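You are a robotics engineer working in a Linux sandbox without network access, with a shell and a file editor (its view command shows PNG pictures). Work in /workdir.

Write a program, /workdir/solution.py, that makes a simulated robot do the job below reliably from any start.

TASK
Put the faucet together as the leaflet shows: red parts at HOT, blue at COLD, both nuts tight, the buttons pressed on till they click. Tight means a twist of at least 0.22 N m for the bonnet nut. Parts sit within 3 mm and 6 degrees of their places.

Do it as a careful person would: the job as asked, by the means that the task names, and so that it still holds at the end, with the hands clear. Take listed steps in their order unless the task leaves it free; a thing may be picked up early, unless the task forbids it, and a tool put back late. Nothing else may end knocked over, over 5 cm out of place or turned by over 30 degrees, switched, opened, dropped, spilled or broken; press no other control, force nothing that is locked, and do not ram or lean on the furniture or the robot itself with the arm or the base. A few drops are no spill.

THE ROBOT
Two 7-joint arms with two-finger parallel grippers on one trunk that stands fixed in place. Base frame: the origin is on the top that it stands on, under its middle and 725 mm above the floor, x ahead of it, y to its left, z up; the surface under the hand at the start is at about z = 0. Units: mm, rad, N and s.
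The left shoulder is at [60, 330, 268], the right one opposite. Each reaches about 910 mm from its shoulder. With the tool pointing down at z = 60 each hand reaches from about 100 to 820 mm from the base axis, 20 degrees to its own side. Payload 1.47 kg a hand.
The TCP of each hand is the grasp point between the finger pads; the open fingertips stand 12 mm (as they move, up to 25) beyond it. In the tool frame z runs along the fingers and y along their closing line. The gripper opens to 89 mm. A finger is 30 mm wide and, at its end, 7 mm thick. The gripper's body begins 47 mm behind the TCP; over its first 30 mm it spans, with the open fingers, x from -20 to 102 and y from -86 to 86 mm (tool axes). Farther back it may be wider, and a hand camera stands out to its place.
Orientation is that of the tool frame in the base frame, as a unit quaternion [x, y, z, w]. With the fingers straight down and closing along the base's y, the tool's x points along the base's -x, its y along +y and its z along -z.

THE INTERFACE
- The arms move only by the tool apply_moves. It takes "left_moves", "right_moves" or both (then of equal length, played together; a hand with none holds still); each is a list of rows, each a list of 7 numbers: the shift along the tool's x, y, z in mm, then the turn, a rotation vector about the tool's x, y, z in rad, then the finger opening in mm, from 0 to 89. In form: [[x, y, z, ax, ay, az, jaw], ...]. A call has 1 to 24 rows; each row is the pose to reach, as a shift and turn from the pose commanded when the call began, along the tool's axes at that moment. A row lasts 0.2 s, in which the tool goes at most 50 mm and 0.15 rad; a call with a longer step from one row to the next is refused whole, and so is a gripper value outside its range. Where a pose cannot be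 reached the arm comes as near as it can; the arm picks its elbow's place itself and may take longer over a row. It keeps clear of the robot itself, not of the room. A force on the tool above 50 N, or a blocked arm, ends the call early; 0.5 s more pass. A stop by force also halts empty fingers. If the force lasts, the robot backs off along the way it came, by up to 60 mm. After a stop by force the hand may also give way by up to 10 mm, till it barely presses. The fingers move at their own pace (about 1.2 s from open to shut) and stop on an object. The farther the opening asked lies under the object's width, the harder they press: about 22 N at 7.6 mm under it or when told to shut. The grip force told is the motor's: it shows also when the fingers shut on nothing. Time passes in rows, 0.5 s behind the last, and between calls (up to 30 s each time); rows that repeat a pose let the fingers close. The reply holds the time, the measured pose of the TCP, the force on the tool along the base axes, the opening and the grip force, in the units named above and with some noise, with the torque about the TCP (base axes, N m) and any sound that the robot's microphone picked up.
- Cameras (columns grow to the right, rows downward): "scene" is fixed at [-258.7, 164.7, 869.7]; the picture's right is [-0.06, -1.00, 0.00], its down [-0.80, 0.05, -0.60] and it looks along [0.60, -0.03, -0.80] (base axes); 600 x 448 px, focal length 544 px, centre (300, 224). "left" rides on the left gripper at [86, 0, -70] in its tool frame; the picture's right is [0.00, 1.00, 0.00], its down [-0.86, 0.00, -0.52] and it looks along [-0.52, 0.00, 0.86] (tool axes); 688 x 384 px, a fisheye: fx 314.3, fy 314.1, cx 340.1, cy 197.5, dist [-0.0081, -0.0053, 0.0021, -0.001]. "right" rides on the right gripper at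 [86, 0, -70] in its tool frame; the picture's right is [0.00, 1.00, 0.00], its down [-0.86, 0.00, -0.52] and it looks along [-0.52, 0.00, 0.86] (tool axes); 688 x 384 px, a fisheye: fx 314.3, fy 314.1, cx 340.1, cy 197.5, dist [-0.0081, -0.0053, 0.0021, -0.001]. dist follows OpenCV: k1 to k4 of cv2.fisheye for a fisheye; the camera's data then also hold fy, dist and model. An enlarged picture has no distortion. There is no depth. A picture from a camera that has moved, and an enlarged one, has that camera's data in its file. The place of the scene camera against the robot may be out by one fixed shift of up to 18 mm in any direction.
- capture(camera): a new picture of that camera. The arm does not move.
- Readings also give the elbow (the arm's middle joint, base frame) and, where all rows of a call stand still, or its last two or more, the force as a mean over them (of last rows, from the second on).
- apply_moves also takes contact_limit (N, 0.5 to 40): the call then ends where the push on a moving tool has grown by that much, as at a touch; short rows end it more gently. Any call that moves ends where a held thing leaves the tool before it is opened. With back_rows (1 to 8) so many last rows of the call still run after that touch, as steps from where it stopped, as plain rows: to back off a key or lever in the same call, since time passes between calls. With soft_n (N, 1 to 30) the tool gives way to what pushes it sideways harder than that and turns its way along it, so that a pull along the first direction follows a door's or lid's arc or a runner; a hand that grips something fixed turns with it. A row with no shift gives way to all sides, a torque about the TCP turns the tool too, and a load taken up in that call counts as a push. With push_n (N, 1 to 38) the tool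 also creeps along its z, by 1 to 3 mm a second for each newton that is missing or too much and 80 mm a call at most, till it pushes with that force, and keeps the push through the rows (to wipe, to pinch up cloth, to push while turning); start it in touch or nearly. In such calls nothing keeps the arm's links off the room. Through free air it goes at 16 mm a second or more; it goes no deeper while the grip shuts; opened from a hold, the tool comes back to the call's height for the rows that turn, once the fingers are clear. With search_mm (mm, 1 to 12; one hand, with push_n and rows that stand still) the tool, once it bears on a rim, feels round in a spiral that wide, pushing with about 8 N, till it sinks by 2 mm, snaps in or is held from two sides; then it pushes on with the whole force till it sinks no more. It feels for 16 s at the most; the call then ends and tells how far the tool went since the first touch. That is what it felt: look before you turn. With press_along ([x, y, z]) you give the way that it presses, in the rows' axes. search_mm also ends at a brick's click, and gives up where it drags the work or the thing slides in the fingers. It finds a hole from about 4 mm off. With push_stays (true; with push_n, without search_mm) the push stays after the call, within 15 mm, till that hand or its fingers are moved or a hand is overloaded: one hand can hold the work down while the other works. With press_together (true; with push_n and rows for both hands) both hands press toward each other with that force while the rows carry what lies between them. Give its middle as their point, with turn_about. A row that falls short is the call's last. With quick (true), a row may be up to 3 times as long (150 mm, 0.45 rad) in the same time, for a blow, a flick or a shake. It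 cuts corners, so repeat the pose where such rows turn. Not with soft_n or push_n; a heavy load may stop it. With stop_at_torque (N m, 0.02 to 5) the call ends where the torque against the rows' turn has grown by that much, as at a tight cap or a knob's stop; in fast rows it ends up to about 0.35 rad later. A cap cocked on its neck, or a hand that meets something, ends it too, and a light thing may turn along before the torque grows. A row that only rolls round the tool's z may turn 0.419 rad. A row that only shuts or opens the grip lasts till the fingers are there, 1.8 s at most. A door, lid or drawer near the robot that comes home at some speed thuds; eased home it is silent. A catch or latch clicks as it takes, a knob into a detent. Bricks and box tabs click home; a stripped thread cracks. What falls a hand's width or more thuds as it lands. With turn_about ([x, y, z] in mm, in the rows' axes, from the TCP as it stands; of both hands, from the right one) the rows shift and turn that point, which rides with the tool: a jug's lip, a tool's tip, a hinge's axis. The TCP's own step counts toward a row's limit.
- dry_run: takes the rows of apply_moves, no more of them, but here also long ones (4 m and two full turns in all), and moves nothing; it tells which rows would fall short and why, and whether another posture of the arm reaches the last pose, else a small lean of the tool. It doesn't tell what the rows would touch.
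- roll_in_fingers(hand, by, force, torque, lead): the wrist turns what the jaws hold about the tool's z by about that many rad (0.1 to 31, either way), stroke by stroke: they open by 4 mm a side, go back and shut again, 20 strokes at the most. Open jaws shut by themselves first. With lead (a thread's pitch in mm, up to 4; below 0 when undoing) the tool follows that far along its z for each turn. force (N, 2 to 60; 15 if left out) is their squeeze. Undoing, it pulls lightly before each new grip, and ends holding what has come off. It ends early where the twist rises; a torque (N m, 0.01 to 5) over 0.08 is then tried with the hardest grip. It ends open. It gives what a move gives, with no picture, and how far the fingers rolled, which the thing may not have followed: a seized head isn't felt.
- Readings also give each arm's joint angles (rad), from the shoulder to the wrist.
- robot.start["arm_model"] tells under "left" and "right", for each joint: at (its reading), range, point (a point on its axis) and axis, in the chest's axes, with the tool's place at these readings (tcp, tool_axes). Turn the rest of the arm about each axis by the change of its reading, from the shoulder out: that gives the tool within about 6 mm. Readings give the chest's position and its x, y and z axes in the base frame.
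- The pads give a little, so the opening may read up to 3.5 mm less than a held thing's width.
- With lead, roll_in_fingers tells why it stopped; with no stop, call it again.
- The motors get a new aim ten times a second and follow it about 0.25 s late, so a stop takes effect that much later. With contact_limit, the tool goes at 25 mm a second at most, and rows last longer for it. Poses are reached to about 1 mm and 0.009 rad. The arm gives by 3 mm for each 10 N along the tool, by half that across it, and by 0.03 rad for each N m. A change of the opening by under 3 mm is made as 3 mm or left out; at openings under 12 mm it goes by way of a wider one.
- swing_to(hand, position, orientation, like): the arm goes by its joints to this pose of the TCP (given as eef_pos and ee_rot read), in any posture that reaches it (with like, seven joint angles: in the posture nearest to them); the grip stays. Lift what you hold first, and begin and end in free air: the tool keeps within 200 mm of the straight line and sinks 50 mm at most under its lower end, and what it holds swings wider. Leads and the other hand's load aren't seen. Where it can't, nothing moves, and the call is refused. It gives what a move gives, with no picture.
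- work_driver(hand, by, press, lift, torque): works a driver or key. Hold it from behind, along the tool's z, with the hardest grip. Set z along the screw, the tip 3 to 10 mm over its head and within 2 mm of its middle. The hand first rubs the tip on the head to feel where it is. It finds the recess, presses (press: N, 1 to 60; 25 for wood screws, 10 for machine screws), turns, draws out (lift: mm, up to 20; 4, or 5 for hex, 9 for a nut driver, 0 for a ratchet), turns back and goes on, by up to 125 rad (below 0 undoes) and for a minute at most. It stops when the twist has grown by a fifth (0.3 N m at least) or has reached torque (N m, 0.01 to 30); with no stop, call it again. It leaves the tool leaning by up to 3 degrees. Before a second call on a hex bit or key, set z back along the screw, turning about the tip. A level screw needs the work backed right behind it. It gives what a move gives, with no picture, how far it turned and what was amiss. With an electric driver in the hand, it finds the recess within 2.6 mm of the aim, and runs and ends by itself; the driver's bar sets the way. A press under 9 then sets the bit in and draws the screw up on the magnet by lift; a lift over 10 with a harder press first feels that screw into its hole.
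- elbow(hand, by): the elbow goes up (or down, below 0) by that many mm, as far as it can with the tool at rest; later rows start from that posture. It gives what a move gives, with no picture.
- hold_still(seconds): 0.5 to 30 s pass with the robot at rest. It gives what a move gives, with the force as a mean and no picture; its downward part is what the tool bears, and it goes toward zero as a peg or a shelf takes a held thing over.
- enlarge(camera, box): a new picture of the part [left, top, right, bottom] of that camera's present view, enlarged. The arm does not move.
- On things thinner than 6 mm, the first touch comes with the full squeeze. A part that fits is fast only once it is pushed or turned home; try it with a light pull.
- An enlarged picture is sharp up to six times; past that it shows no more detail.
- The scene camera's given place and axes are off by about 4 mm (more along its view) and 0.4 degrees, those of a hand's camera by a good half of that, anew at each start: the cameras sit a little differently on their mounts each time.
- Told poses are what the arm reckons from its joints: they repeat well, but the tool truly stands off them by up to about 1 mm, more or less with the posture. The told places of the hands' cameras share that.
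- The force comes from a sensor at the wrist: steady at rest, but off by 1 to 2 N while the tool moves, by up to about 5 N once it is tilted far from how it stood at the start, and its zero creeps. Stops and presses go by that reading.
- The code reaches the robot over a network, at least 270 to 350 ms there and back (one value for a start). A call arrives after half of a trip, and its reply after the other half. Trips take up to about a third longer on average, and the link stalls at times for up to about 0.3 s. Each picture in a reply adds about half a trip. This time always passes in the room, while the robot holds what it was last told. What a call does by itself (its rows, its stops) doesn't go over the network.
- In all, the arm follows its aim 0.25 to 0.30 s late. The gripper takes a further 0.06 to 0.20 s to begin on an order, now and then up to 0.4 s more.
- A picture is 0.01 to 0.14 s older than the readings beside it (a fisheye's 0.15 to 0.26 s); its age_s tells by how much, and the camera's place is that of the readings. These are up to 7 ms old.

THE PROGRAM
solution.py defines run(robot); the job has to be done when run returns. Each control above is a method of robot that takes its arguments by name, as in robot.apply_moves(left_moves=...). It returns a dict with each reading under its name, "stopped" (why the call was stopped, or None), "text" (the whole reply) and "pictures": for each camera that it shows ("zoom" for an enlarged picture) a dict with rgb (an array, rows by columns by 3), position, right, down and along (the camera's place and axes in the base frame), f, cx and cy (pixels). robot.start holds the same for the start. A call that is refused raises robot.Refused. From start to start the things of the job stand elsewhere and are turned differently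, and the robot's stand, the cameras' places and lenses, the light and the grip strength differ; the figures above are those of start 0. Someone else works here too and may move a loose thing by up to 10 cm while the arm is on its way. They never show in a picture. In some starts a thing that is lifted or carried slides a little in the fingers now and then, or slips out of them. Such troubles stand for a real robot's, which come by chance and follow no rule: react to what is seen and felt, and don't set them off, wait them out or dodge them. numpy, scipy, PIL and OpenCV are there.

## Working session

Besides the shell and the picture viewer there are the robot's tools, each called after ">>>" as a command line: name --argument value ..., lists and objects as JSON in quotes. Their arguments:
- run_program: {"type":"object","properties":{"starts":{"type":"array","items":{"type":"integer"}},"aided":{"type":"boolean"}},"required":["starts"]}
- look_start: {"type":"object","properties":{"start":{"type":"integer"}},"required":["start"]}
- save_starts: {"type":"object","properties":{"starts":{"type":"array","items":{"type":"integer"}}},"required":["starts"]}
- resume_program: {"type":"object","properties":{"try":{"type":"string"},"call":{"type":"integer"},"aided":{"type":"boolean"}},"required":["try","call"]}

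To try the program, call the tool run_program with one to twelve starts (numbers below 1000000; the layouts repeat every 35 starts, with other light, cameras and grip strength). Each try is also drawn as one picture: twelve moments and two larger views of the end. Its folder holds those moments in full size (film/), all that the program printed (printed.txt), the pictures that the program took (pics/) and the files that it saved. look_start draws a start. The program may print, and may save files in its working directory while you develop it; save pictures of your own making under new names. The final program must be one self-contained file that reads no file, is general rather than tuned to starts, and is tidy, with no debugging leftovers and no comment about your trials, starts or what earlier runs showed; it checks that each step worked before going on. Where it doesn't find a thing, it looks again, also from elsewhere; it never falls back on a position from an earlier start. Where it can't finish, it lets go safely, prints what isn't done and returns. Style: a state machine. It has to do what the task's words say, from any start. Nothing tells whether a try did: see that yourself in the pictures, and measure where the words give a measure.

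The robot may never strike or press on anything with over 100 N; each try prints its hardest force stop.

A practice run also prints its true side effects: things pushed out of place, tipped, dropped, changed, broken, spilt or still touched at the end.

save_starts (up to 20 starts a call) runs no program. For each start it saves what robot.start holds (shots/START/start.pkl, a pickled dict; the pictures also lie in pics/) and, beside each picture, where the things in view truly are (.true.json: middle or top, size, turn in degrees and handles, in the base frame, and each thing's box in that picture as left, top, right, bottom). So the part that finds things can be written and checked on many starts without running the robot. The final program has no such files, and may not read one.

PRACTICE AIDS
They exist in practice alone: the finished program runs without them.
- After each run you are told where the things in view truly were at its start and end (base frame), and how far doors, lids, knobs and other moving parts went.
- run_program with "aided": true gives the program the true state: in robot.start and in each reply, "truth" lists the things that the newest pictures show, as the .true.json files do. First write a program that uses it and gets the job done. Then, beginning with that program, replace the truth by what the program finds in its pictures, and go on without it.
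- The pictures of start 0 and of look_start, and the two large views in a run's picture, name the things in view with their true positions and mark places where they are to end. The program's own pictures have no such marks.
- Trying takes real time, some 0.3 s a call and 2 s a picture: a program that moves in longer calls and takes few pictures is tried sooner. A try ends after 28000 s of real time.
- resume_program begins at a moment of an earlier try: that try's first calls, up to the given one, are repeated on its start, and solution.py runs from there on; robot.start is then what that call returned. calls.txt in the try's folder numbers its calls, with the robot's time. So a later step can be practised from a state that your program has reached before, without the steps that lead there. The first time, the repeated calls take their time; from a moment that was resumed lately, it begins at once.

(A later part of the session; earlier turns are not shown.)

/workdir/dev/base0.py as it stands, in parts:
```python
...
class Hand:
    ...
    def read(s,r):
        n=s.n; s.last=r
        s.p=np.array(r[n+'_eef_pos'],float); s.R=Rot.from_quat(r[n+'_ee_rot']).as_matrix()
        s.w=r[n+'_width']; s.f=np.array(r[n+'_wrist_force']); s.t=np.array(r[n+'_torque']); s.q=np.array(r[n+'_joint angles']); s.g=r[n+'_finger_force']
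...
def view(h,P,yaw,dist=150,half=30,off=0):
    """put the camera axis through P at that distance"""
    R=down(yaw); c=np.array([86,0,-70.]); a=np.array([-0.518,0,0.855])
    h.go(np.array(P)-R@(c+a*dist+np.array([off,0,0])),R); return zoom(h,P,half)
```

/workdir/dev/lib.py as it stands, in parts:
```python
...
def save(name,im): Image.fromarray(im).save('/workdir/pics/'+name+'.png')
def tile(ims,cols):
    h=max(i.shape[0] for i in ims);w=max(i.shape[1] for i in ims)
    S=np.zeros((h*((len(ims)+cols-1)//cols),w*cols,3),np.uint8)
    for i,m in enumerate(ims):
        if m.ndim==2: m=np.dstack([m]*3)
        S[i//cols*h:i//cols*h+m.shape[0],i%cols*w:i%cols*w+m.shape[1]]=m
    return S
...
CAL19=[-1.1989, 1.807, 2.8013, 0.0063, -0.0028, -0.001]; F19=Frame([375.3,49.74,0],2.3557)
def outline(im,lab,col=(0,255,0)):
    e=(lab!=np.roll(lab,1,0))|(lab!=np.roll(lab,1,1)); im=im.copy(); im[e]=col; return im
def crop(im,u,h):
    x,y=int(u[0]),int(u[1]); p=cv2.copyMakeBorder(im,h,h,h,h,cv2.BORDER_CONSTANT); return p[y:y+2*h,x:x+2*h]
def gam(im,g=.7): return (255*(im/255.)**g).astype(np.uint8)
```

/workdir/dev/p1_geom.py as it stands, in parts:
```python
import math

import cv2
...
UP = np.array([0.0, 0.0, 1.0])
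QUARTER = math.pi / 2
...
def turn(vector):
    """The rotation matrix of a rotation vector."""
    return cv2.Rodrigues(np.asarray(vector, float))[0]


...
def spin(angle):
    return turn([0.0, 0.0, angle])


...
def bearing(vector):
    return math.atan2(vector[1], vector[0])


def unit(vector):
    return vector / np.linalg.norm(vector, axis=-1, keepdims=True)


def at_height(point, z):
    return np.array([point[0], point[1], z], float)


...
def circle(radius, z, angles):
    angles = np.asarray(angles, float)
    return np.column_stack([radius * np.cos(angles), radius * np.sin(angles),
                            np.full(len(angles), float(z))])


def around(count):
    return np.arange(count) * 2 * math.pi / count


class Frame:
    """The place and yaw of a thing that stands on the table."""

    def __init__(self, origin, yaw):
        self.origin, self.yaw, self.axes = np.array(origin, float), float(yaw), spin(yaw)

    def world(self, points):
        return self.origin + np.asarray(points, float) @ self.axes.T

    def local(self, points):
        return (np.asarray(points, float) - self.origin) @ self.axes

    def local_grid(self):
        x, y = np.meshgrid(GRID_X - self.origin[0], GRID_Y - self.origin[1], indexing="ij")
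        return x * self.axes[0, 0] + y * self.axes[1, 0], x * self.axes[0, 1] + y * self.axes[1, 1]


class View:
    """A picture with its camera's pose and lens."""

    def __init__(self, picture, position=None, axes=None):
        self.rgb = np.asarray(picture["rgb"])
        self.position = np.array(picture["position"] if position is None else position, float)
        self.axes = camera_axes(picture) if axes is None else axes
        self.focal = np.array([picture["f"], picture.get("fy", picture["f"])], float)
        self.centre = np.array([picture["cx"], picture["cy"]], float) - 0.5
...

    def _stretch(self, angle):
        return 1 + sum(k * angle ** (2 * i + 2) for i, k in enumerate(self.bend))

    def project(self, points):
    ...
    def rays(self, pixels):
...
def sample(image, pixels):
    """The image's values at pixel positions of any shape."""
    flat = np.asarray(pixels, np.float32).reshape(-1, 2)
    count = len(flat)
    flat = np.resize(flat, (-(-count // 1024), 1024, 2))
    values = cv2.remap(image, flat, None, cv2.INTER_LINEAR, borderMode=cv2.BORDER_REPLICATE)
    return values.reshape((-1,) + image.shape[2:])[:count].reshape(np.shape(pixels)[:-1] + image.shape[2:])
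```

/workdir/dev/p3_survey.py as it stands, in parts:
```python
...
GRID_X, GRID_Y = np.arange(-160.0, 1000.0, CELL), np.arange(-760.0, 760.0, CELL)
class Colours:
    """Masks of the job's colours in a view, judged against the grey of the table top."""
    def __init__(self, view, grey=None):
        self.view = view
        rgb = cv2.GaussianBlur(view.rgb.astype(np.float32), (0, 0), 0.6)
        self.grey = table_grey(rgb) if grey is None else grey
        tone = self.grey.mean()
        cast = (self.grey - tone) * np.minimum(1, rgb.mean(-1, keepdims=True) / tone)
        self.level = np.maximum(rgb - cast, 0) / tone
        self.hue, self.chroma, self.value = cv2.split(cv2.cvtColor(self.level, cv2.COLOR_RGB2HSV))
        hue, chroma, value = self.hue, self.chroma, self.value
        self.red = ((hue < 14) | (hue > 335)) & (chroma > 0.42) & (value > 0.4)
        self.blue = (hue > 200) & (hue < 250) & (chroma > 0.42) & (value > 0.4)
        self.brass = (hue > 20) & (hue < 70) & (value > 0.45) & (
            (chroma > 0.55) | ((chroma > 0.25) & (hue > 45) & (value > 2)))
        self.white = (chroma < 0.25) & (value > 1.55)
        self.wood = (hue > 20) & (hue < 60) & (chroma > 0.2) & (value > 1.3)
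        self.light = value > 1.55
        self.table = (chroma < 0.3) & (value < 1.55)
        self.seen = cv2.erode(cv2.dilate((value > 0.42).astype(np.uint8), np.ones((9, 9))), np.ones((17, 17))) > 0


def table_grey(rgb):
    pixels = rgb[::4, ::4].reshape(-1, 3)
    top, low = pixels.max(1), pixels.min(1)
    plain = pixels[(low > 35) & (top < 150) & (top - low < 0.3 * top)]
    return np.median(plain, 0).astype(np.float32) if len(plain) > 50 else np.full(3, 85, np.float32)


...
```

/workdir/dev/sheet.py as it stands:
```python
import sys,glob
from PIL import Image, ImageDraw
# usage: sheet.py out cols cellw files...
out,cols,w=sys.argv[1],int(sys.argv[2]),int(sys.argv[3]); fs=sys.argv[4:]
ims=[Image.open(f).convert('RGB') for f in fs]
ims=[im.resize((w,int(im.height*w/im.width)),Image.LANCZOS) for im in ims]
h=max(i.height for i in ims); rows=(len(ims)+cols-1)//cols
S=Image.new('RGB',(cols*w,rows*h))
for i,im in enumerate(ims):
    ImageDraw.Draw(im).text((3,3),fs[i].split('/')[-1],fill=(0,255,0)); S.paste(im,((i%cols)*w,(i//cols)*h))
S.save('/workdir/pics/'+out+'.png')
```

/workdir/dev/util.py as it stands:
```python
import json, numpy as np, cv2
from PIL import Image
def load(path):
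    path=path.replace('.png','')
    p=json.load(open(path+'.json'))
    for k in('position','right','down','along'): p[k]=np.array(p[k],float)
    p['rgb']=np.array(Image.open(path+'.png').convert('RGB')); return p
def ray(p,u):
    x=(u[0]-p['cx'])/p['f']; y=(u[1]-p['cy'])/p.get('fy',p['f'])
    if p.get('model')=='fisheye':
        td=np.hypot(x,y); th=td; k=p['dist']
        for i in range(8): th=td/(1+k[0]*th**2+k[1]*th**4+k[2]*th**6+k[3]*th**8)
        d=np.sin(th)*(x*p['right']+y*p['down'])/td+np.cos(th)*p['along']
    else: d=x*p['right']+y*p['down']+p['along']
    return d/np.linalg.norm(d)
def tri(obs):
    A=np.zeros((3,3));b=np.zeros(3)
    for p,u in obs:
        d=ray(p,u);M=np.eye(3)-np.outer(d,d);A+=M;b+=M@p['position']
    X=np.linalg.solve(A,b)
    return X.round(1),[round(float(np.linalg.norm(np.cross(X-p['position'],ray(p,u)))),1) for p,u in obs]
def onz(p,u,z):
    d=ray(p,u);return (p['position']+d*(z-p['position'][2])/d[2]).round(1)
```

View /workdir/pics/a.png

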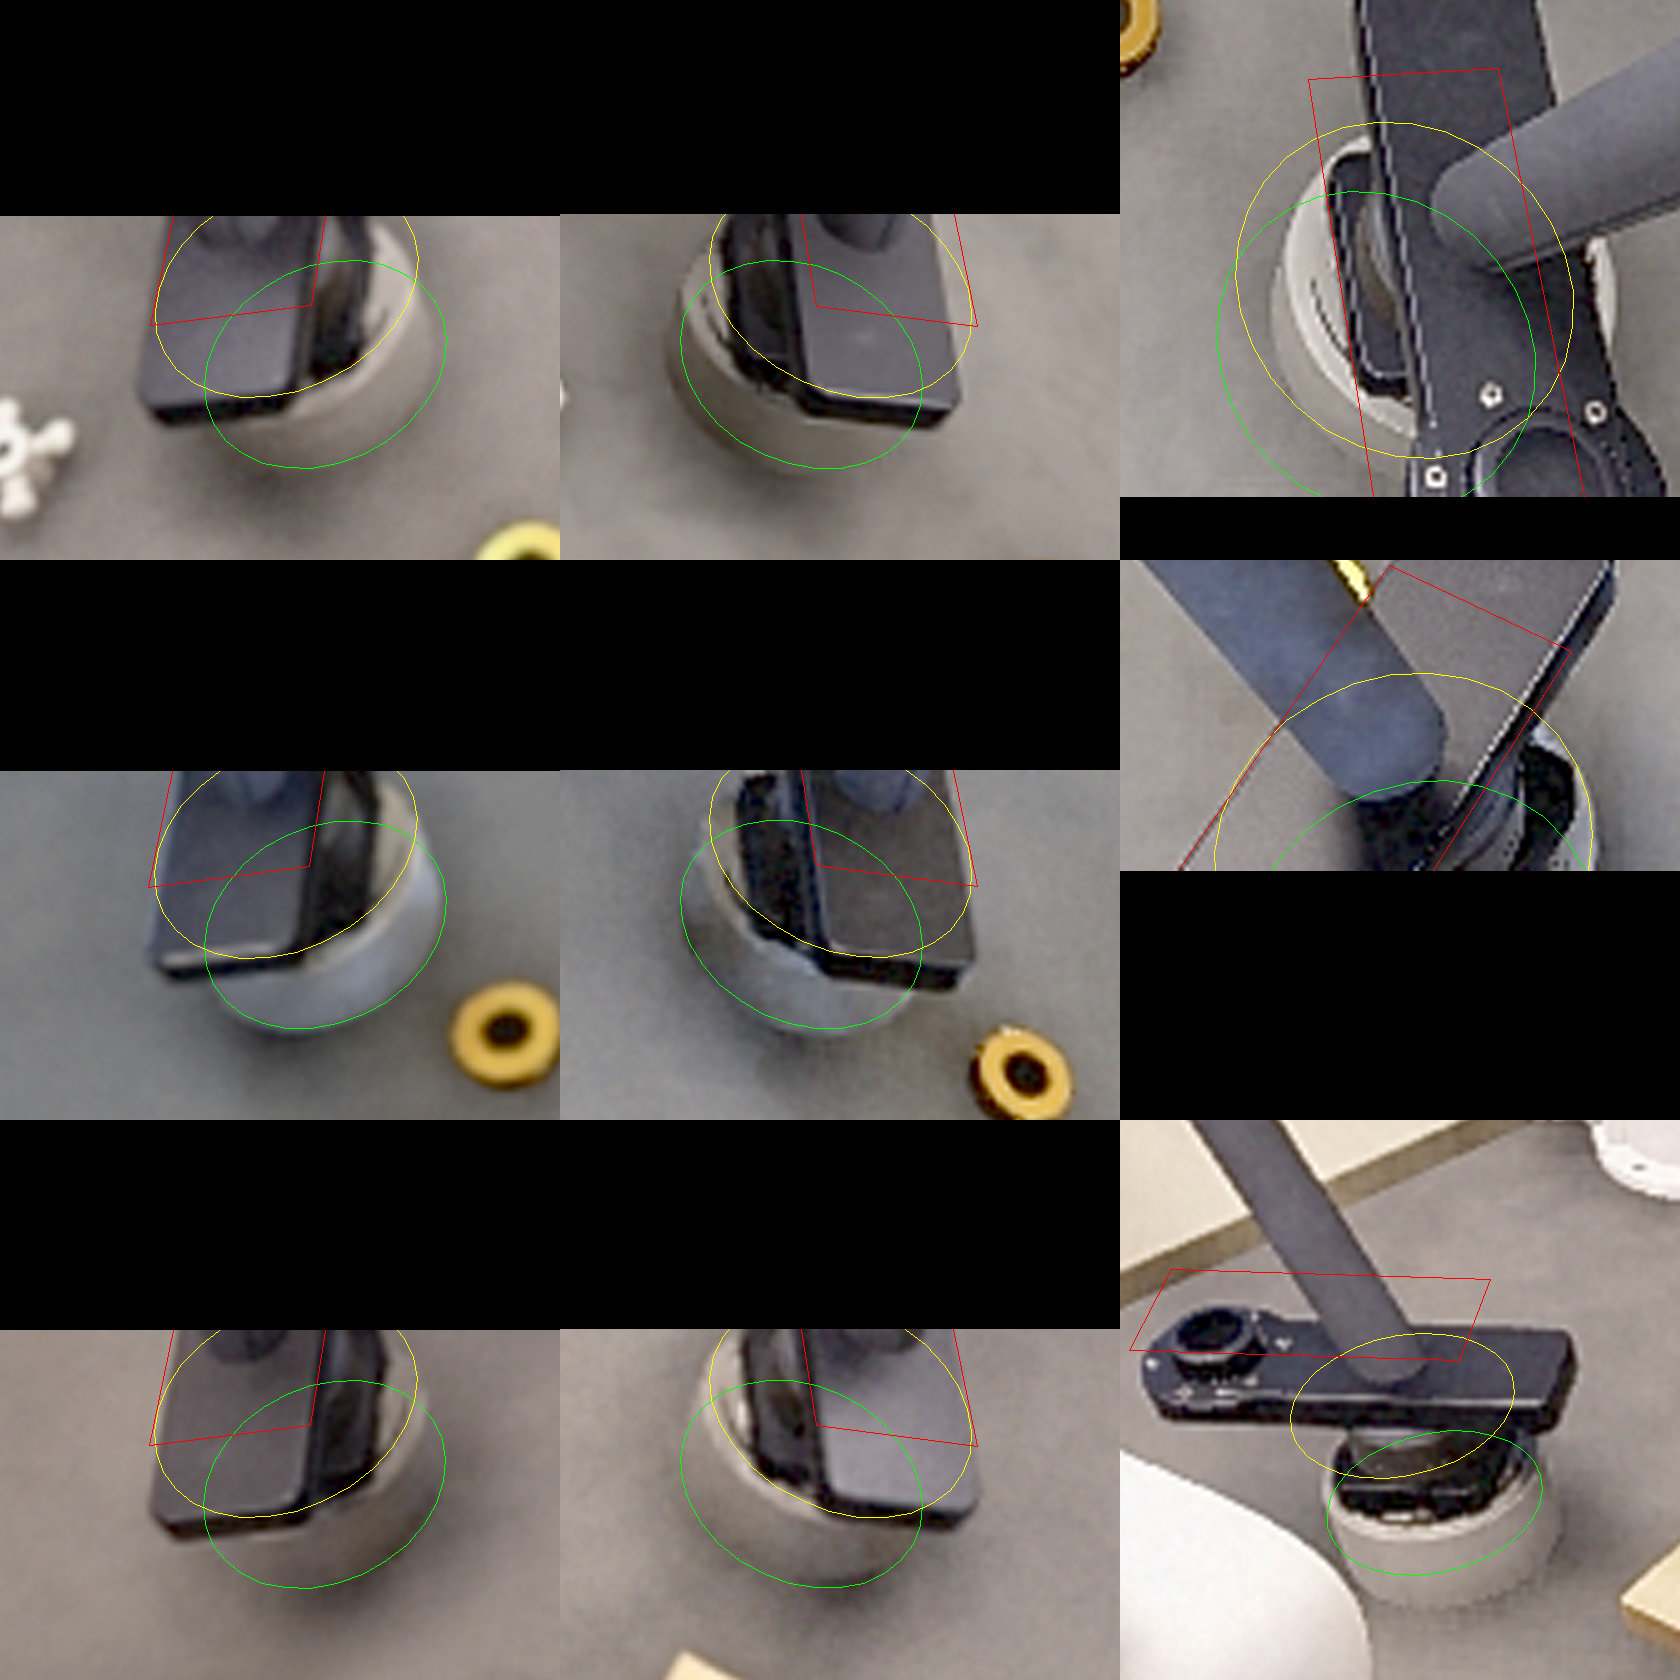

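```bash
cd /workdir/dev
python3 sheet.py a 3 600 ../runs/004_start0/pics/038_zoom.png ../runs/005_start0/pics/068_zoom.png ../runs/005_start0/pics/052_zoom.png ../runs/003_start0/pics/015_zoom.png ../runs/003_start0/pics/010_zoom.png ../runs/003_start0/pics/013_zoom.png
```

```text
(no output)
```

View /workdir/pics/a.png

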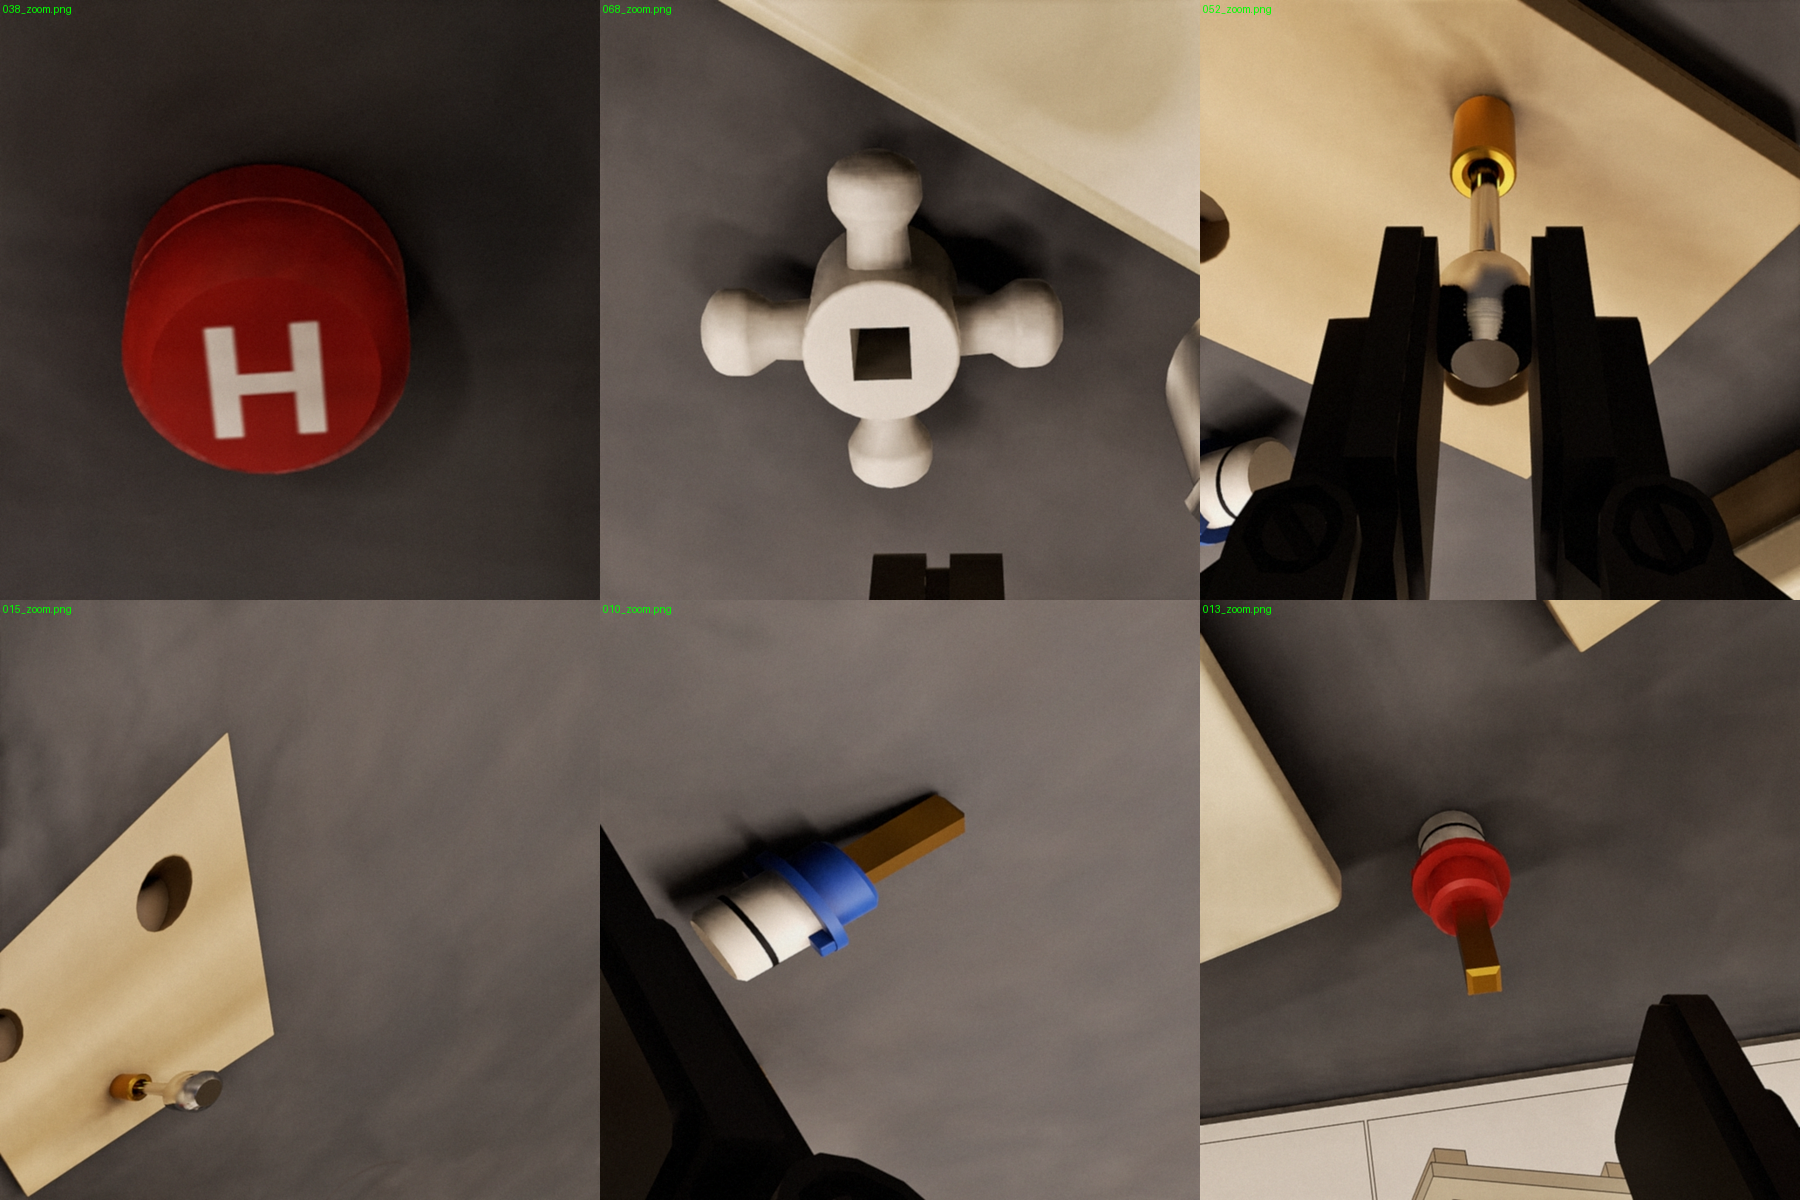

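```bash
cd /workdir/dev; python3 - <<'E'
s=open('p1_geom.py').read()
old=s[s.index('class Frame:'):s.index('class View:')]
new='''class Pose:
    """A place and a set of axes (the columns of a matrix)."""

    def __init__(self, origin, axes):
        self.origin, self.axes = np.array(origin, float), np.array(axes, float)

    def world(self, points):
        return self.origin + np.asarray(points, float) @ self.axes.T

    def local(self, points):
        return (np.asarray(points, float) - self.origin) @ self.axes

    def carrying(self, inner):
        return Pose(self.world(inner.origin), self.axes @ inner.axes)

    def inverse(self):
        return Pose(-self.origin @ self.axes, self.axes.T)

    def moved(self, shift):
        return Pose(self.origin + shift, self.axes)

    def turned(self, vector, about):
        rotation = turn(vector)
        return Pose(about + rotation @ (self.origin - about), rotation @ self.axes)

    def tilt(self):
        return math.acos(np.clip(self.axes[2, 2], -1, 1))


class Frame(Pose):
    """The place and yaw of a thing that stands level."""

    def __init__(self, origin, yaw):
        super().__init__(origin, spin(yaw))
        self.yaw = float(yaw)

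    def local_grid(self):
        x, y = np.meshgrid(GRID_X - self.origin[0], GRID_Y - self.origin[1], indexing="ij")
        return x * self.axes[0, 0] + y * self.axes[1, 0], x * self.axes[0, 1] + y * self.axes[1, 1]


'''
s=s.replace(old,new)
s=s.replace('''    def _stretch(self, angle):''','''    def reduced(self, factor):
        small = copy.copy(self)
        small.size = self.size // factor
        small.rgb = cv2.resize(self.rgb, tuple(small.size.tolist()), interpolation=cv2.INTER_AREA)
        small.focal, small.centre = self.focal / factor, (self.centre + 0.5) / factor - 0.5
        return small

    def _stretch(self, angle):''')
s=s.replace('import math\n','import copy\nimport math\n')
open('p1_geom.py','w').write(s)
E
cat > p5_parts.py <<'E'
# --------------------------------------------------------------------------
# The parts' shapes. A part's frame has its origin in the middle of its foot and z along its axis.
# --------------------------------------------------------------------------

def lathe(*profile, sides=28):
    """Points of a convex body of revolution, from (radius, z) pairs."""
    return np.vstack([circle(radius, z, around(sides)) for radius, z in profile])


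def cuboid(low, high):
    return np.array([[x, y, z] for x in (low[0], high[0]) for y in (low[1], high[1])
                     for z in (low[2], high[2])], float)


def square(half, z):
    return circle(half * math.sqrt(2), z, around(4) + QUARTER / 2)


def handle_arms():
    level = turn([0.0, QUARTER, 0.0])
    pieces = (lathe((4.3, 9), (4.3, 18), sides=12),
              lathe((4.3, 18), (6.3, 22), (6.3, 25), (5.0, 27.3), (2.5, 28), sides=12))
    return [("white", (piece @ level.T + 17.0 * UP) @ spin(yaw).T) for yaw in around(4) for piece in pieces]


class Shape:
    """Convex pieces as (colour, points), and flat faces as (colour, points, 1 or -1 for the side that shows).

    Rests are the ways in which it can lie, as (tilt, turn about its own axis); period is the
    turn after which it looks the same, 0 if it is round."""

    def __init__(self, pieces, faces=(), rests=(), period=0.0):
        self.pieces, self.faces, self.period = pieces, faces, period
        self.rests = [(0.0, 0.0)] + [tuple(np.radians(rest)) for rest in rests]
        self.points = np.vstack([points for _, points in pieces])
        self.height = self.points[:, 2].max()
        self.radius = np.hypot(self.points[:, 0], self.points[:, 1]).max()
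        self.middle = self.height / 2 * UP
        self.size = np.linalg.norm(self.points - self.middle, axis=1).max()

    def resting(self, axes, place):
        """Its pose with these axes and its middle over the place, on the level of that place."""
        offset = axes @ self.middle
        return Pose(place - at_height(offset, (self.points @ axes[2]).min()), axes)


ROD = [("metal", lathe((2.0, 0), (2.0, 64), sides=12)),
       ("metal", lathe((2.5, 63), (6.0, 66), (7.0, 70), (7.0, 74), (6.0, 78), (4.0, 80)))]
SHAPES = {
    "cartridge": Shape(
        [("white", lathe((9.0, 0), (10.0, 1), (10.0, 20.5))),
         ("white", lathe((10.0, 20.5), (10.0, 24))),
         ("paint", cuboid((-3, 10, 20.5), (3, 13.7, 24))),
         ("paint", cuboid((-3, -13.7, 20.5), (3, -10, 24))),
         ("paint", lathe((14.0, 24), (14.0, 27.5))),
         ("paint", lathe((9.5, 27.5), (9.5, 39), (8.5, 40))),
         ("brass", np.vstack([square(4, 40), square(4, 67.5), square(3, 68.7)]))],
        [("brass", square(3, 68.7), 1)],
        [(102, 0), (102, 90), (81, 0), (81, 90)], math.pi),
    "nut": Shape(
        [("brass", lathe((18.7, 0), (18.7, 12), (18.0, 14.5)))],
        [("brass", lathe((17.7, 14.5)), 1), ("hole", lathe((10.2, 14.5)), 1), ("any", lathe((16.0, 0)), -1)],
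        [(180, 0), (90, 0)]),
    "handle": Shape(
        [("white", lathe((11.0, 0), (11.0, 23), (10.3, 24)))] + handle_arms(),
        [("hole", square(4.3, 24), 1), ("hole", square(4.3, 0), -1)],
        [(180, 0), (51, 45)], QUARTER),
    "button": Shape(
        [("paint", lathe((9.5, 0), (9.5, 9.5), (7.5, 12)))],
        [("any", lathe((5.5, 12)), 1)],
        [(180, 0), (90, 0)]),
    "rod": Shape(ROD, rests=[(86, 0)]),
    "rod in sleeve": Shape([("brass", lathe((5.0, 19), (5.0, 35)))] + [("metal", lathe((2.0, 35), (2.0, 64)))] + ROD[1:]),
}


# --------------------------------------------------------------------------
# Fitting a shape to an enlarged picture: first by its areas of colour, then by its edges
# --------------------------------------------------------------------------

def fill_hull(canvas, pixels, value):
    hull = cv2.convexHull(np.round(np.clip(pixels, -2000, 4000) * 16).astype(np.int32))
    cv2.fillConvexPoly(canvas, hull, value, cv2.LINE_8, 4)


def render(shape, pose, view):
    """The pieces and faces that show, from far to near, and a picture of their numbers (from 1)."""
    eye = pose.local(view.position)

    def depth(piece):
        middle = piece[1].mean(0)
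        return round(abs(middle[2] - eye[2]), 1), np.linalg.norm(middle - eye)

    layers = sorted(shape.pieces, key=depth, reverse=True)
    layers += [(colour, points) for colour, points, side in shape.faces if side * (eye[2] - points[0, 2]) > 0]
    canvas = np.zeros(view.rgb.shape[:2], np.uint8)
    for number, (_, points) in enumerate(layers, 1):
        fill_hull(canvas, view.project(pose.world(points)), number)
    return layers, canvas


def ramp(values, middle, width):
    return np.clip((values - middle) / width, -1, 1)


def evidence(view, paint, hidden):
    """For each colour of the shapes, how much each pixel speaks for it (1) or against it (-1)."""
    colours = Colours(view, table_grey(view.rgb[~hidden]))
    red, green, blue = cv2.split(colours.level)
    value = colours.value
    warmth = (red - blue) / (red + 0.15)
    glare = np.minimum(ramp(value, 2.4, 0.4), ramp(green - blue, 0.2 * value, 0.1))
    white = np.minimum(np.maximum(ramp(value, 1.3, 0.3), -0.6), -ramp(colours.chroma, 0.33, 0.1))
    brass = np.maximum(np.minimum(ramp(warmth, 0.42, 0.12), ramp(green - blue, 0.2 * (red - blue), 0.05)), glare)
    tint = (red - 1.3 * np.maximum(green, blue)) / (red + 0.15) if paint == "red" else (
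        (blue - 0.5 * (red + green)) / (blue + 0.15) - 0.1)
    maps = {"white": white, "brass": brass, "paint": ramp(tint, 0.15, 0.1), "hole": -0.5 * np.maximum(white, brass),
            "metal": 0.5 * ramp(np.abs(np.log(value + 0.05)), 0.3, 0.15), "any": np.full_like(value, 0.3)}
    return {name: np.where(hidden & (value < 0.5), 0, chart).astype(np.float32) for name, chart in maps.items()}


def match_areas(shape, pose, view, maps, normal, reach):
    """The best score and pose when the part slides by up to reach in the plane with that normal."""
    middle = pose.world(shape.middle)
    layers, canvas = render(shape, pose, view)
    left, top, width, height = cv2.boundingRect(canvas)
    if width == 0:
        return -np.inf, pose
    names = np.array([""] + [colour for colour, _ in layers])[canvas[top:top + height, left:left + width]]
    pad = max(1, int(reach * view.scale(middle)))
    score = 0.0
    for colour in {colour for colour, _ in layers}:
        area = np.pad(maps[colour], pad)[top:top + height + 2 * pad, left:left + width + 2 * pad]
        score = score + cv2.matchTemplate(area, (names == colour).astype(np.float32), cv2.TM_CCORR)
    row, column = np.unravel_index(np.argmax(score), score.shape)
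    ray = view.rays(view.project(middle) + [column - pad, row - pad])
    found = view.position + ray * ((middle - view.position) @ normal) / (ray @ normal)
    return score[row, column] / view.scale(middle) ** 2, pose.moved(found - middle)


def area_quality(shape, pose, view, maps):
    """How well the colours fill the part's outline, and whether they end there (both at most 1)."""
    layers, canvas = render(shape, pose, view)
    names = np.array([""] + [colour for colour, _ in layers])[canvas]
    colours = {colour for colour, _ in shape.pieces}
    inside = np.concatenate([maps[colour][names == colour] for colour in colours])
    gap = cv2.distanceTransform((canvas == 0).astype(np.uint8), cv2.DIST_L2, 3) / view.scale(pose.origin)
    around_it = np.max([maps[colour] for colour in colours], 0)[(gap > 1.5) & (gap < 5)]
    if not len(inside) or not len(around_it):
        return -1.0, -1.0
    return inside.sum() / (np.abs(inside).sum() + 0.1 * len(inside)), 1 - 2 * np.mean(around_it > 0.3)


def outline(shape, pose, view):
    """Points on the part's visible edges, with the edges' outward normals in the picture."""
    layers, canvas = render(shape, pose, view)
    names = np.array([""] + [colour for colour, _ in layers])
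    spacing = max(3.0, 0.7 * view.scale(pose.origin))
    found, normals = [], []
    for number, (colour, points) in enumerate(layers, 1):
        world = pose.world(points)
        pixels = view.project(world)
        corners = cv2.convexHull(pixels.astype(np.float32), returnPoints=False).ravel()
        ring = np.append(corners, corners[0])
        length = np.append(0, np.cumsum(np.linalg.norm(np.diff(pixels[ring], axis=0), axis=1)))
        marks = np.arange(spacing / 2, length[-1], spacing)
        if colour == "any" and points[0, 2] > 0 or not len(marks):
            continue
        side = np.searchsorted(length, marks) - 1
        share = ((marks - length[side]) / (length[side + 1] - length[side]))[:, None]
        spots = world[ring[side]] * (1 - share) + world[ring[side + 1]] * share
        outward = unit((pixels[ring[side + 1]] - pixels[ring[side]])[:, ::-1] * [1, -1])
        at = view.project(spots)
        within_it, beyond = (canvas[tuple(np.clip(np.round(at + step * outward), 0, view.size - 1).astype(int).T[::-1])]
                             for step in (-2, 2))
        shows = view.shows(at, 8) & (within_it == number) & (beyond < number)
        if number <= len(shape.pieces):
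            shows &= names[beyond] != colour
        found.append(spots[shows])
        normals.append(outward[shows])
    return np.vstack(found), np.vstack(normals)


def match_edges(shape, pose, view, freedoms, visible=None, span=2.0):
    """The pose at which the part's edges lie on the picture's, and the share of them that do.

    Each freedom is (shift, turn about the part's middle) of the size that is to be expected."""
    image = np.log(cv2.GaussianBlur(view.rgb.astype(np.float32), (0, 0), 1.2) + 14)
    freedoms = np.array(freedoms, float)
    total, support = np.zeros(len(freedoms)), 0.0
    for reach in (span, 0.5 * span, 0.8):
        points, normals = outline(shape, pose, view)
        if visible is not None:
            keep = visible(points)
            points, normals = points[keep], normals[keep]
        if len(points) < 20:
            return pose, 0.0
        middle = pose.world(shape.middle)
        scale, pixels = view.scale(middle), view.project(points)
        steps = np.arange(-reach - 0.2, reach + 0.21, 0.1)
        profile = sample(image, pixels[:, None] + normals[:, None] * steps[:, None] * scale)
        slope = np.linalg.norm(profile[:, 4:] - profile[:, :-4], axis=2)
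        peaks = np.where(slope >= ndimage.maximum_filter1d(slope, 5, axis=1), slope, 0)
        peaks[:, [0, -1]] = 0
        strength = np.clip(peaks - 0.06, 0, 0.5)
        motion = np.column_stack([
            np.sum((view.project(points + 0.01 * (free[:3] + np.cross(free[3:], points - middle))) - pixels) * normals, 1)
            for free in freedoms]) / (0.01 * scale)
        change = np.zeros(len(freedoms))
        for blur in np.geomspace(0.6 * reach, 0.25, 14):
            pull = strength * np.exp(-0.5 * ((steps[2:-2] - (motion @ change)[:, None]) / blur) ** 2)
            weight = pull.sum(1)
            target = pull @ steps[2:-2] / (weight + 1e-9)
            trust = weight / (weight + 0.08)
            change = np.linalg.solve(motion.T @ (motion * trust[:, None]) + np.eye(len(freedoms)),
                                     motion.T @ (trust * target) - total)
        total += change
        step = change @ freedoms
        pose, support = pose.turned(step[3:], middle).moved(step[:3]), float(np.mean(weight > 0.03))
    return pose, support


class Match:
    """A shape's place in a picture, with how well its colours, its surroundings and its edges agree."""

    def __init__(self, shape, pose, support, view, maps):
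        self.pose, self.support = pose, support
        self.filled, self.alone = area_quality(shape, pose, view, maps)
        self.score = self.filled + self.support + 0.5 * self.alone


def freedom(shift=(0, 0, 0), rotation=(0, 0, 0)):
    return np.concatenate([shift, rotation])


def fit_resting(shape, paint, view, hidden, place, rests, reach):
    """The best match of a part that rests near the place, on the level of that place."""
    small = view.reduced(4)
    maps = evidence(small, paint, cv2.resize(hidden.astype(np.uint8), None, fx=0.25, fy=0.25) > 0)
    matches = []
    for tilt, roll in rests:
        upright = math.sin(tilt) < 0.01
        span = shape.period if upright else 2 * math.pi
        yaws = np.arange(0, span + 1e-6, math.radians(15))[:-1] if span else [0.0]
        lying = turn([0.0, tilt, 0.0]) @ spin(roll)
        trials = [match_areas(shape, shape.resting(spin(yaw) @ lying, place), small, maps, UP, reach) for yaw in yaws]
        pose = max(trials, key=lambda trial: trial[0])[1]
        trials = [match_areas(shape, pose.turned(change * UP, pose.world(shape.middle)), small, maps, UP, 4)
                  for change in (np.radians([-10, -5, 0, 5, 10]) if span else [0.0])]
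        matches.append((*max(trials, key=lambda trial: trial[0]), bool(span)))
    best = max(area for area, _, _ in matches)
    results = []
    for area, pose, turns in matches:
        if area >= best - 0.25 * abs(best):
            free = [freedom((2, 0, 0)), freedom((0, 2, 0)), freedom(rotation=(0, 0, 0.2 * turns))]
            pose, support = match_edges(shape, pose, view, free, lambda p: sample(hidden.astype(np.uint8), view.project(p)) == 0)
            results.append(Match(shape, pose, support, small, maps))
    return max(results, key=lambda match: match.score)
E
python3 - <<'E'
s=open('/workdir/dev/p3_survey.py').read()
s=s.replace("self.grey = table_grey(rgb) if grey is None else grey","self.grey = table_grey(rgb[::4, ::4]) if grey is None else grey")
s=s.replace("    pixels = rgb[::4, ::4].reshape(-1, 3)\n","    pixels = rgb.reshape(-1, 3).astype(np.float32)\n")
s=s.replace("(low > 35) & (top < 150)","(low > 24) & (top < 150)")
open('/workdir/dev/p3_survey.py','w').write(s)
s=open('/workdir/dev/lib.py').read()
s=s.replace("def outline(","def outl(")
s+='''
def show_fit(v,shape,pose,txt='',h=None,size=400,g=.7):
    im=gam(v.rgb,g).copy(); P,N=outline(shape,pose,v)
    for u in v.project(P): cv2.circle(im,(int(round(u[0]*16)),int(round(u[1]*16))),12,(0,255,0),-1,cv2.LINE_AA,4)
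    c=pose.world(shape.middle); h=h or int(v.scale(c)*(shape.size+6))
    im=cv2.resize(crop(im,np.clip(v.project(c),0,v.size-1),h),(size,size),interpolation=cv2.INTER_AREA if 2*h>size else cv2.INTER_CUBIC)
    for i,t in enumerate(txt.split('\\n')): cv2.putText(im,t,(3,13+14*i),0,.42,(255,255,0),1,cv2.LINE_AA)
    return im
'''
open('/workdir/dev/lib.py','w').write(s)
E
cat > t_fit0.py <<'E'
from lib import *
import time
C=[('003_start0/pics/008','handle',None,(291,161,0)),('003_start0/pics/010','cartridge','blue',(418,335,0)),('003_start0/pics/013','cartridge','red',(526,109,0)),('003_start0/pics/015','rod in sleeve',None,(547,250,24)),
('004_start0/pics/033','nut',None,(105,95,0)),('004_start0/pics/036','nut',None,(166,-85,0)),('004_start0/pics/038','button','red',(163,-163,0)),('005_start0/pics/068','handle',None,(291,161,0)),('008_start19/pics/010','handle',None,(382,-69,0)),('008_start19/pics/013','handle',None,(382,-69,0))]
ims=[]
for f,k,c,p in C:
    v=View(load('/workdir/runs/'+f+'_zoom')); t=time.time(); sh=SHAPES[k]
    m=fit_resting(sh,c,v,np.zeros(v.rgb.shape[:2],bool),np.array(p,float),sh.rests,25)
    txt='%s %s tilt %.0f yaw %.0f\nsup %.2f fill %.2f alone %.2f'%(k,m.pose.world(sh.middle).round(1),np.degrees(m.pose.tilt()),np.degrees(bearing(m.pose.axes[:,0])),m.support,m.filled,m.alone)
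    print(txt,time.time()-t); ims.append(show_fit(v,sh,m.pose,txt,size=450))
save('a',tile(ims,4))
E
python3 t_fit0.py
```

```text
handle [293.8 158.1  12. ] tilt 0 yaw 77
sup 0.54 fill 0.79 alone 1.00 0.12463641166687012
cartridge [419.7 330.3  12.3] tilt 102 yaw -55
sup 0.78 fill 0.54 alone 0.99 0.2527296543121338
cartridge [525.1 105.8  34.3] tilt 0 yaw 120
sup 0.80 fill 0.58 alone 1.00 0.1849515438079834
rod in sleeve [544.1 246.3  45. ] tilt 0 yaw 0
sup 0.42 fill 0.50 alone -0.22 0.018115997314453125
nut [103.5  95.1   7.2] tilt 0 yaw 0
sup 0.63 fill 0.87 alone 0.95 0.08901762962341309Traceback (most recent call last):
  File "/workdir/dev/t_fit0.py", line 8, in <module>
    m=fit_resting(sh,c,v,np.zeros(v.rgb.shape[:2],bool),np.array(p,float),sh.rests,25)
  File "/workdir/dev/p5_parts.py", line 256, in fit_resting
    pose, support = match_edges(shape, pose, view, free, lambda p: sample(hidden.astype(np.uint8), view.project(p)) == 0)
                    ~~~~~~~~~~~^^^^^^^^^^^^^^^^^^^^^^^^^^^^^^^^^^^^^^^^^^^^^^^^^^^^^^^^^^^^^^^^^^^^^^^^^^^^^^^^^^^^^^^^^^
  File "/workdir/dev/p5_parts.py", line 194, in match_edges
    keep = visible(points)
  File "/workdir/dev/p5_parts.py", line 256, in <lambda>
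    pose, support = match_edges(shape, pose, view, free, lambda p: sample(hidden.astype(np.uint8), view.project(p)) == 0)
                                                                   ~~~~~~^^^^^^^^^^^^^^^^^^^^^^^^^^^^^^^^^^^^^^^^^^
  File "/workdir/dev/p1_geom.py", line 193, in sample
    values = cv2.remap(image, flat, None, cv2.INTER_LINEAR, borderMode=cv2.BORDER_REPLICATE)
cv2.error: OpenCV(4.12.0) /io/opencv/modules/imgproc/src/imgwarp.cpp:1703: error: (-215:Assertion failed) !_map1.empty() in function 'remap'
```

View /workdir/pics/a.png

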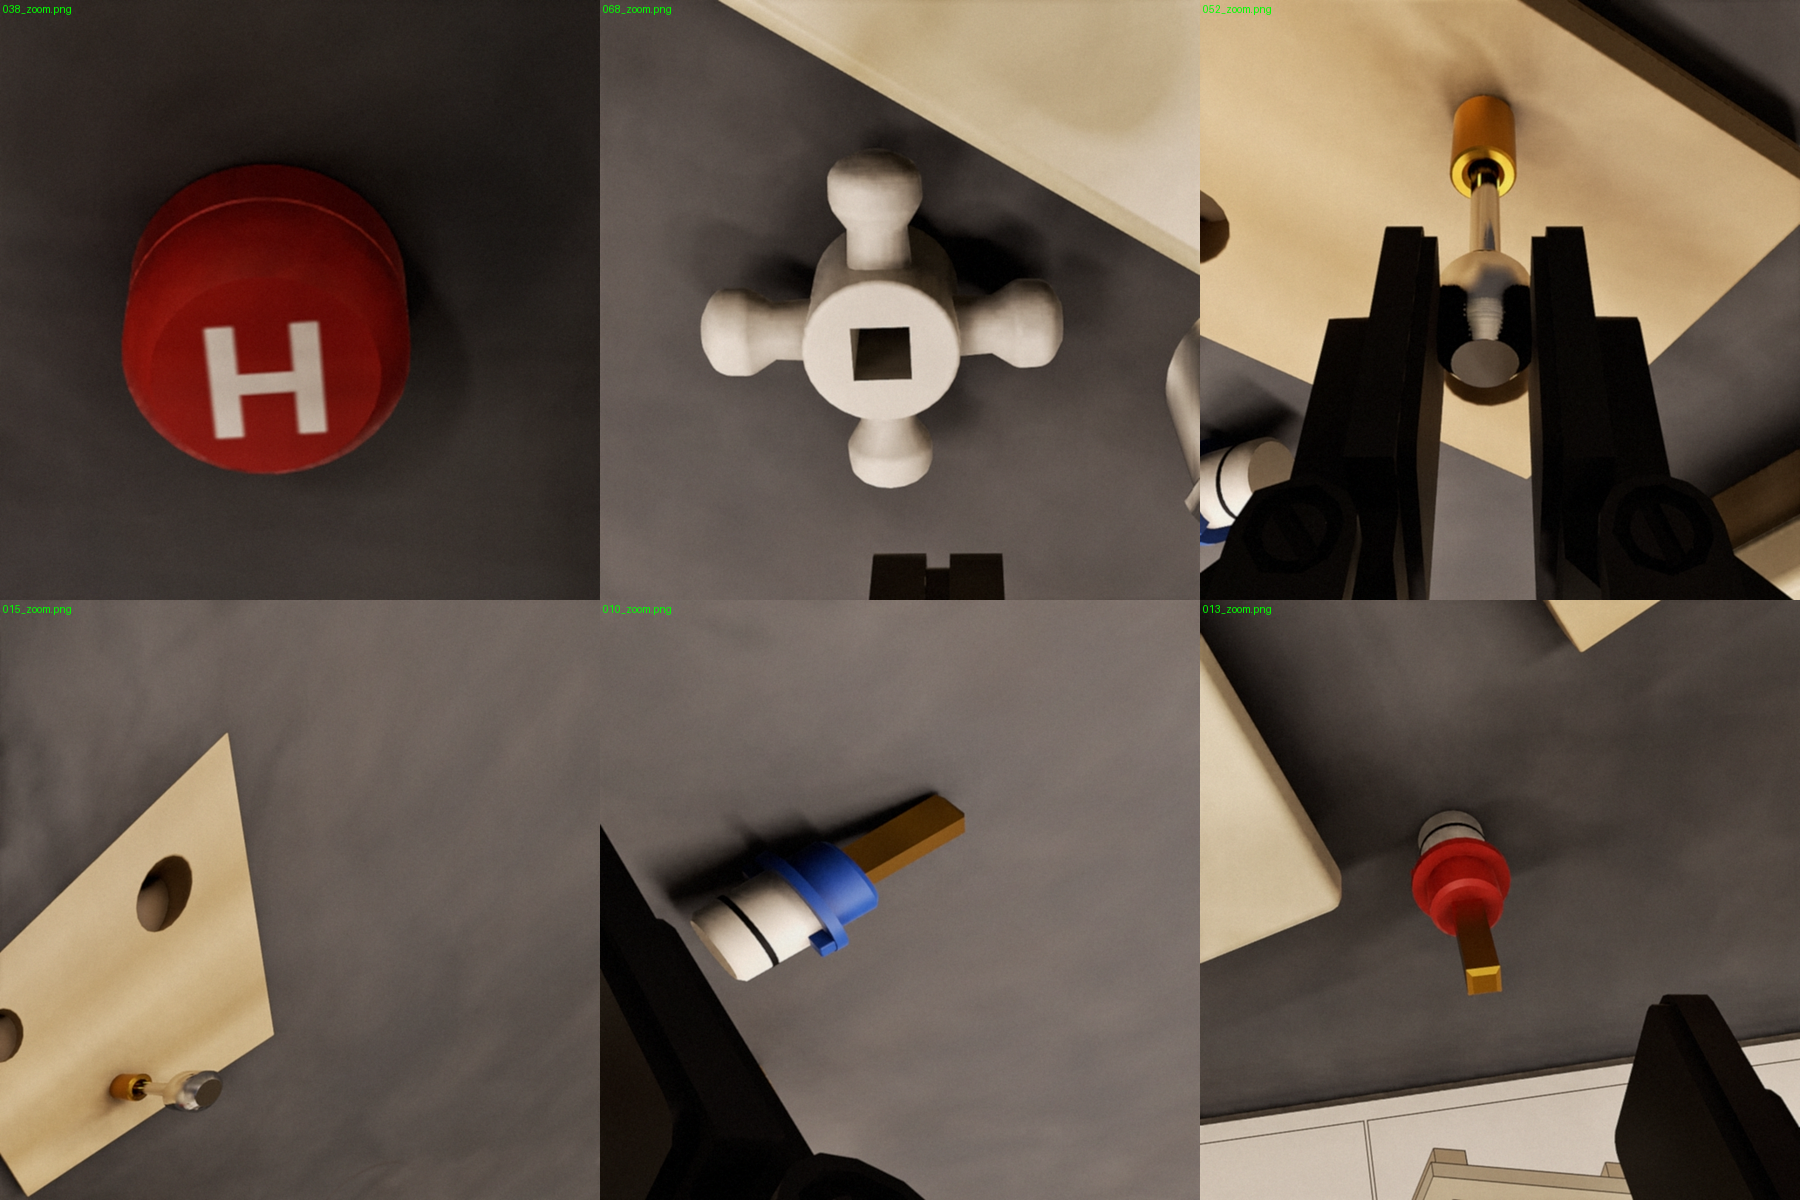

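```bash
cd /workdir/dev; python3 - <<'E'
s=open('p1_geom.py').read()
s=s.replace("flat = np.resize(flat, (-(-count // 1024), 1024, 2))","flat = np.resize(flat, (count // 1024 + 1, 1024, 2))")
open('p1_geom.py','w').write(s)
E
sed -i 's/(166,-85,0)/(105,95,0)/' t_fit0.py; python3 t_fit0.py
```

```text
handle [293.8 158.1  12. ] tilt 0 yaw 77
sup 0.54 fill 0.79 alone 1.00 0.11735701560974121
cartridge [419.7 330.3  12.3] tilt 102 yaw -55
sup 0.78 fill 0.54 alone 0.99 0.24330449104309082
cartridge [525.1 105.8  34.3] tilt 0 yaw 120
sup 0.80 fill 0.58 alone 1.00 0.17570805549621582
rod in sleeve [544.1 246.3  45. ] tilt 0 yaw 0
sup 0.42 fill 0.50 alone -0.22 0.01660752296447754
nut [103.5  95.1   7.2] tilt 0 yaw 0
sup 0.63 fill 0.87 alone 0.95 0.08871054649353027
nut [103.5  93.3   7.2] tilt 0 yaw 0
sup 0.65 fill 0.89 alone 0.98 0.08542323112487793
button [ 161.7 -163.     6. ] tilt 0 yaw 0
sup 1.00 fill 0.90 alone 1.00 0.07682085037231445
handle [291.9 162.9  12. ] tilt 0 yaw 77
sup 0.66 fill 0.64 alone 1.00 0.12559032440185547
handle [384.3 -70.   12. ] tilt 0 yaw -3
sup 0.47 fill 0.68 alone 0.94 0.07165884971618652
handle [384.3 -67.4  12. ] tilt 0 yaw -4
sup 0.42 fill 0.72 alone 0.90 0.08446335792541504
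```

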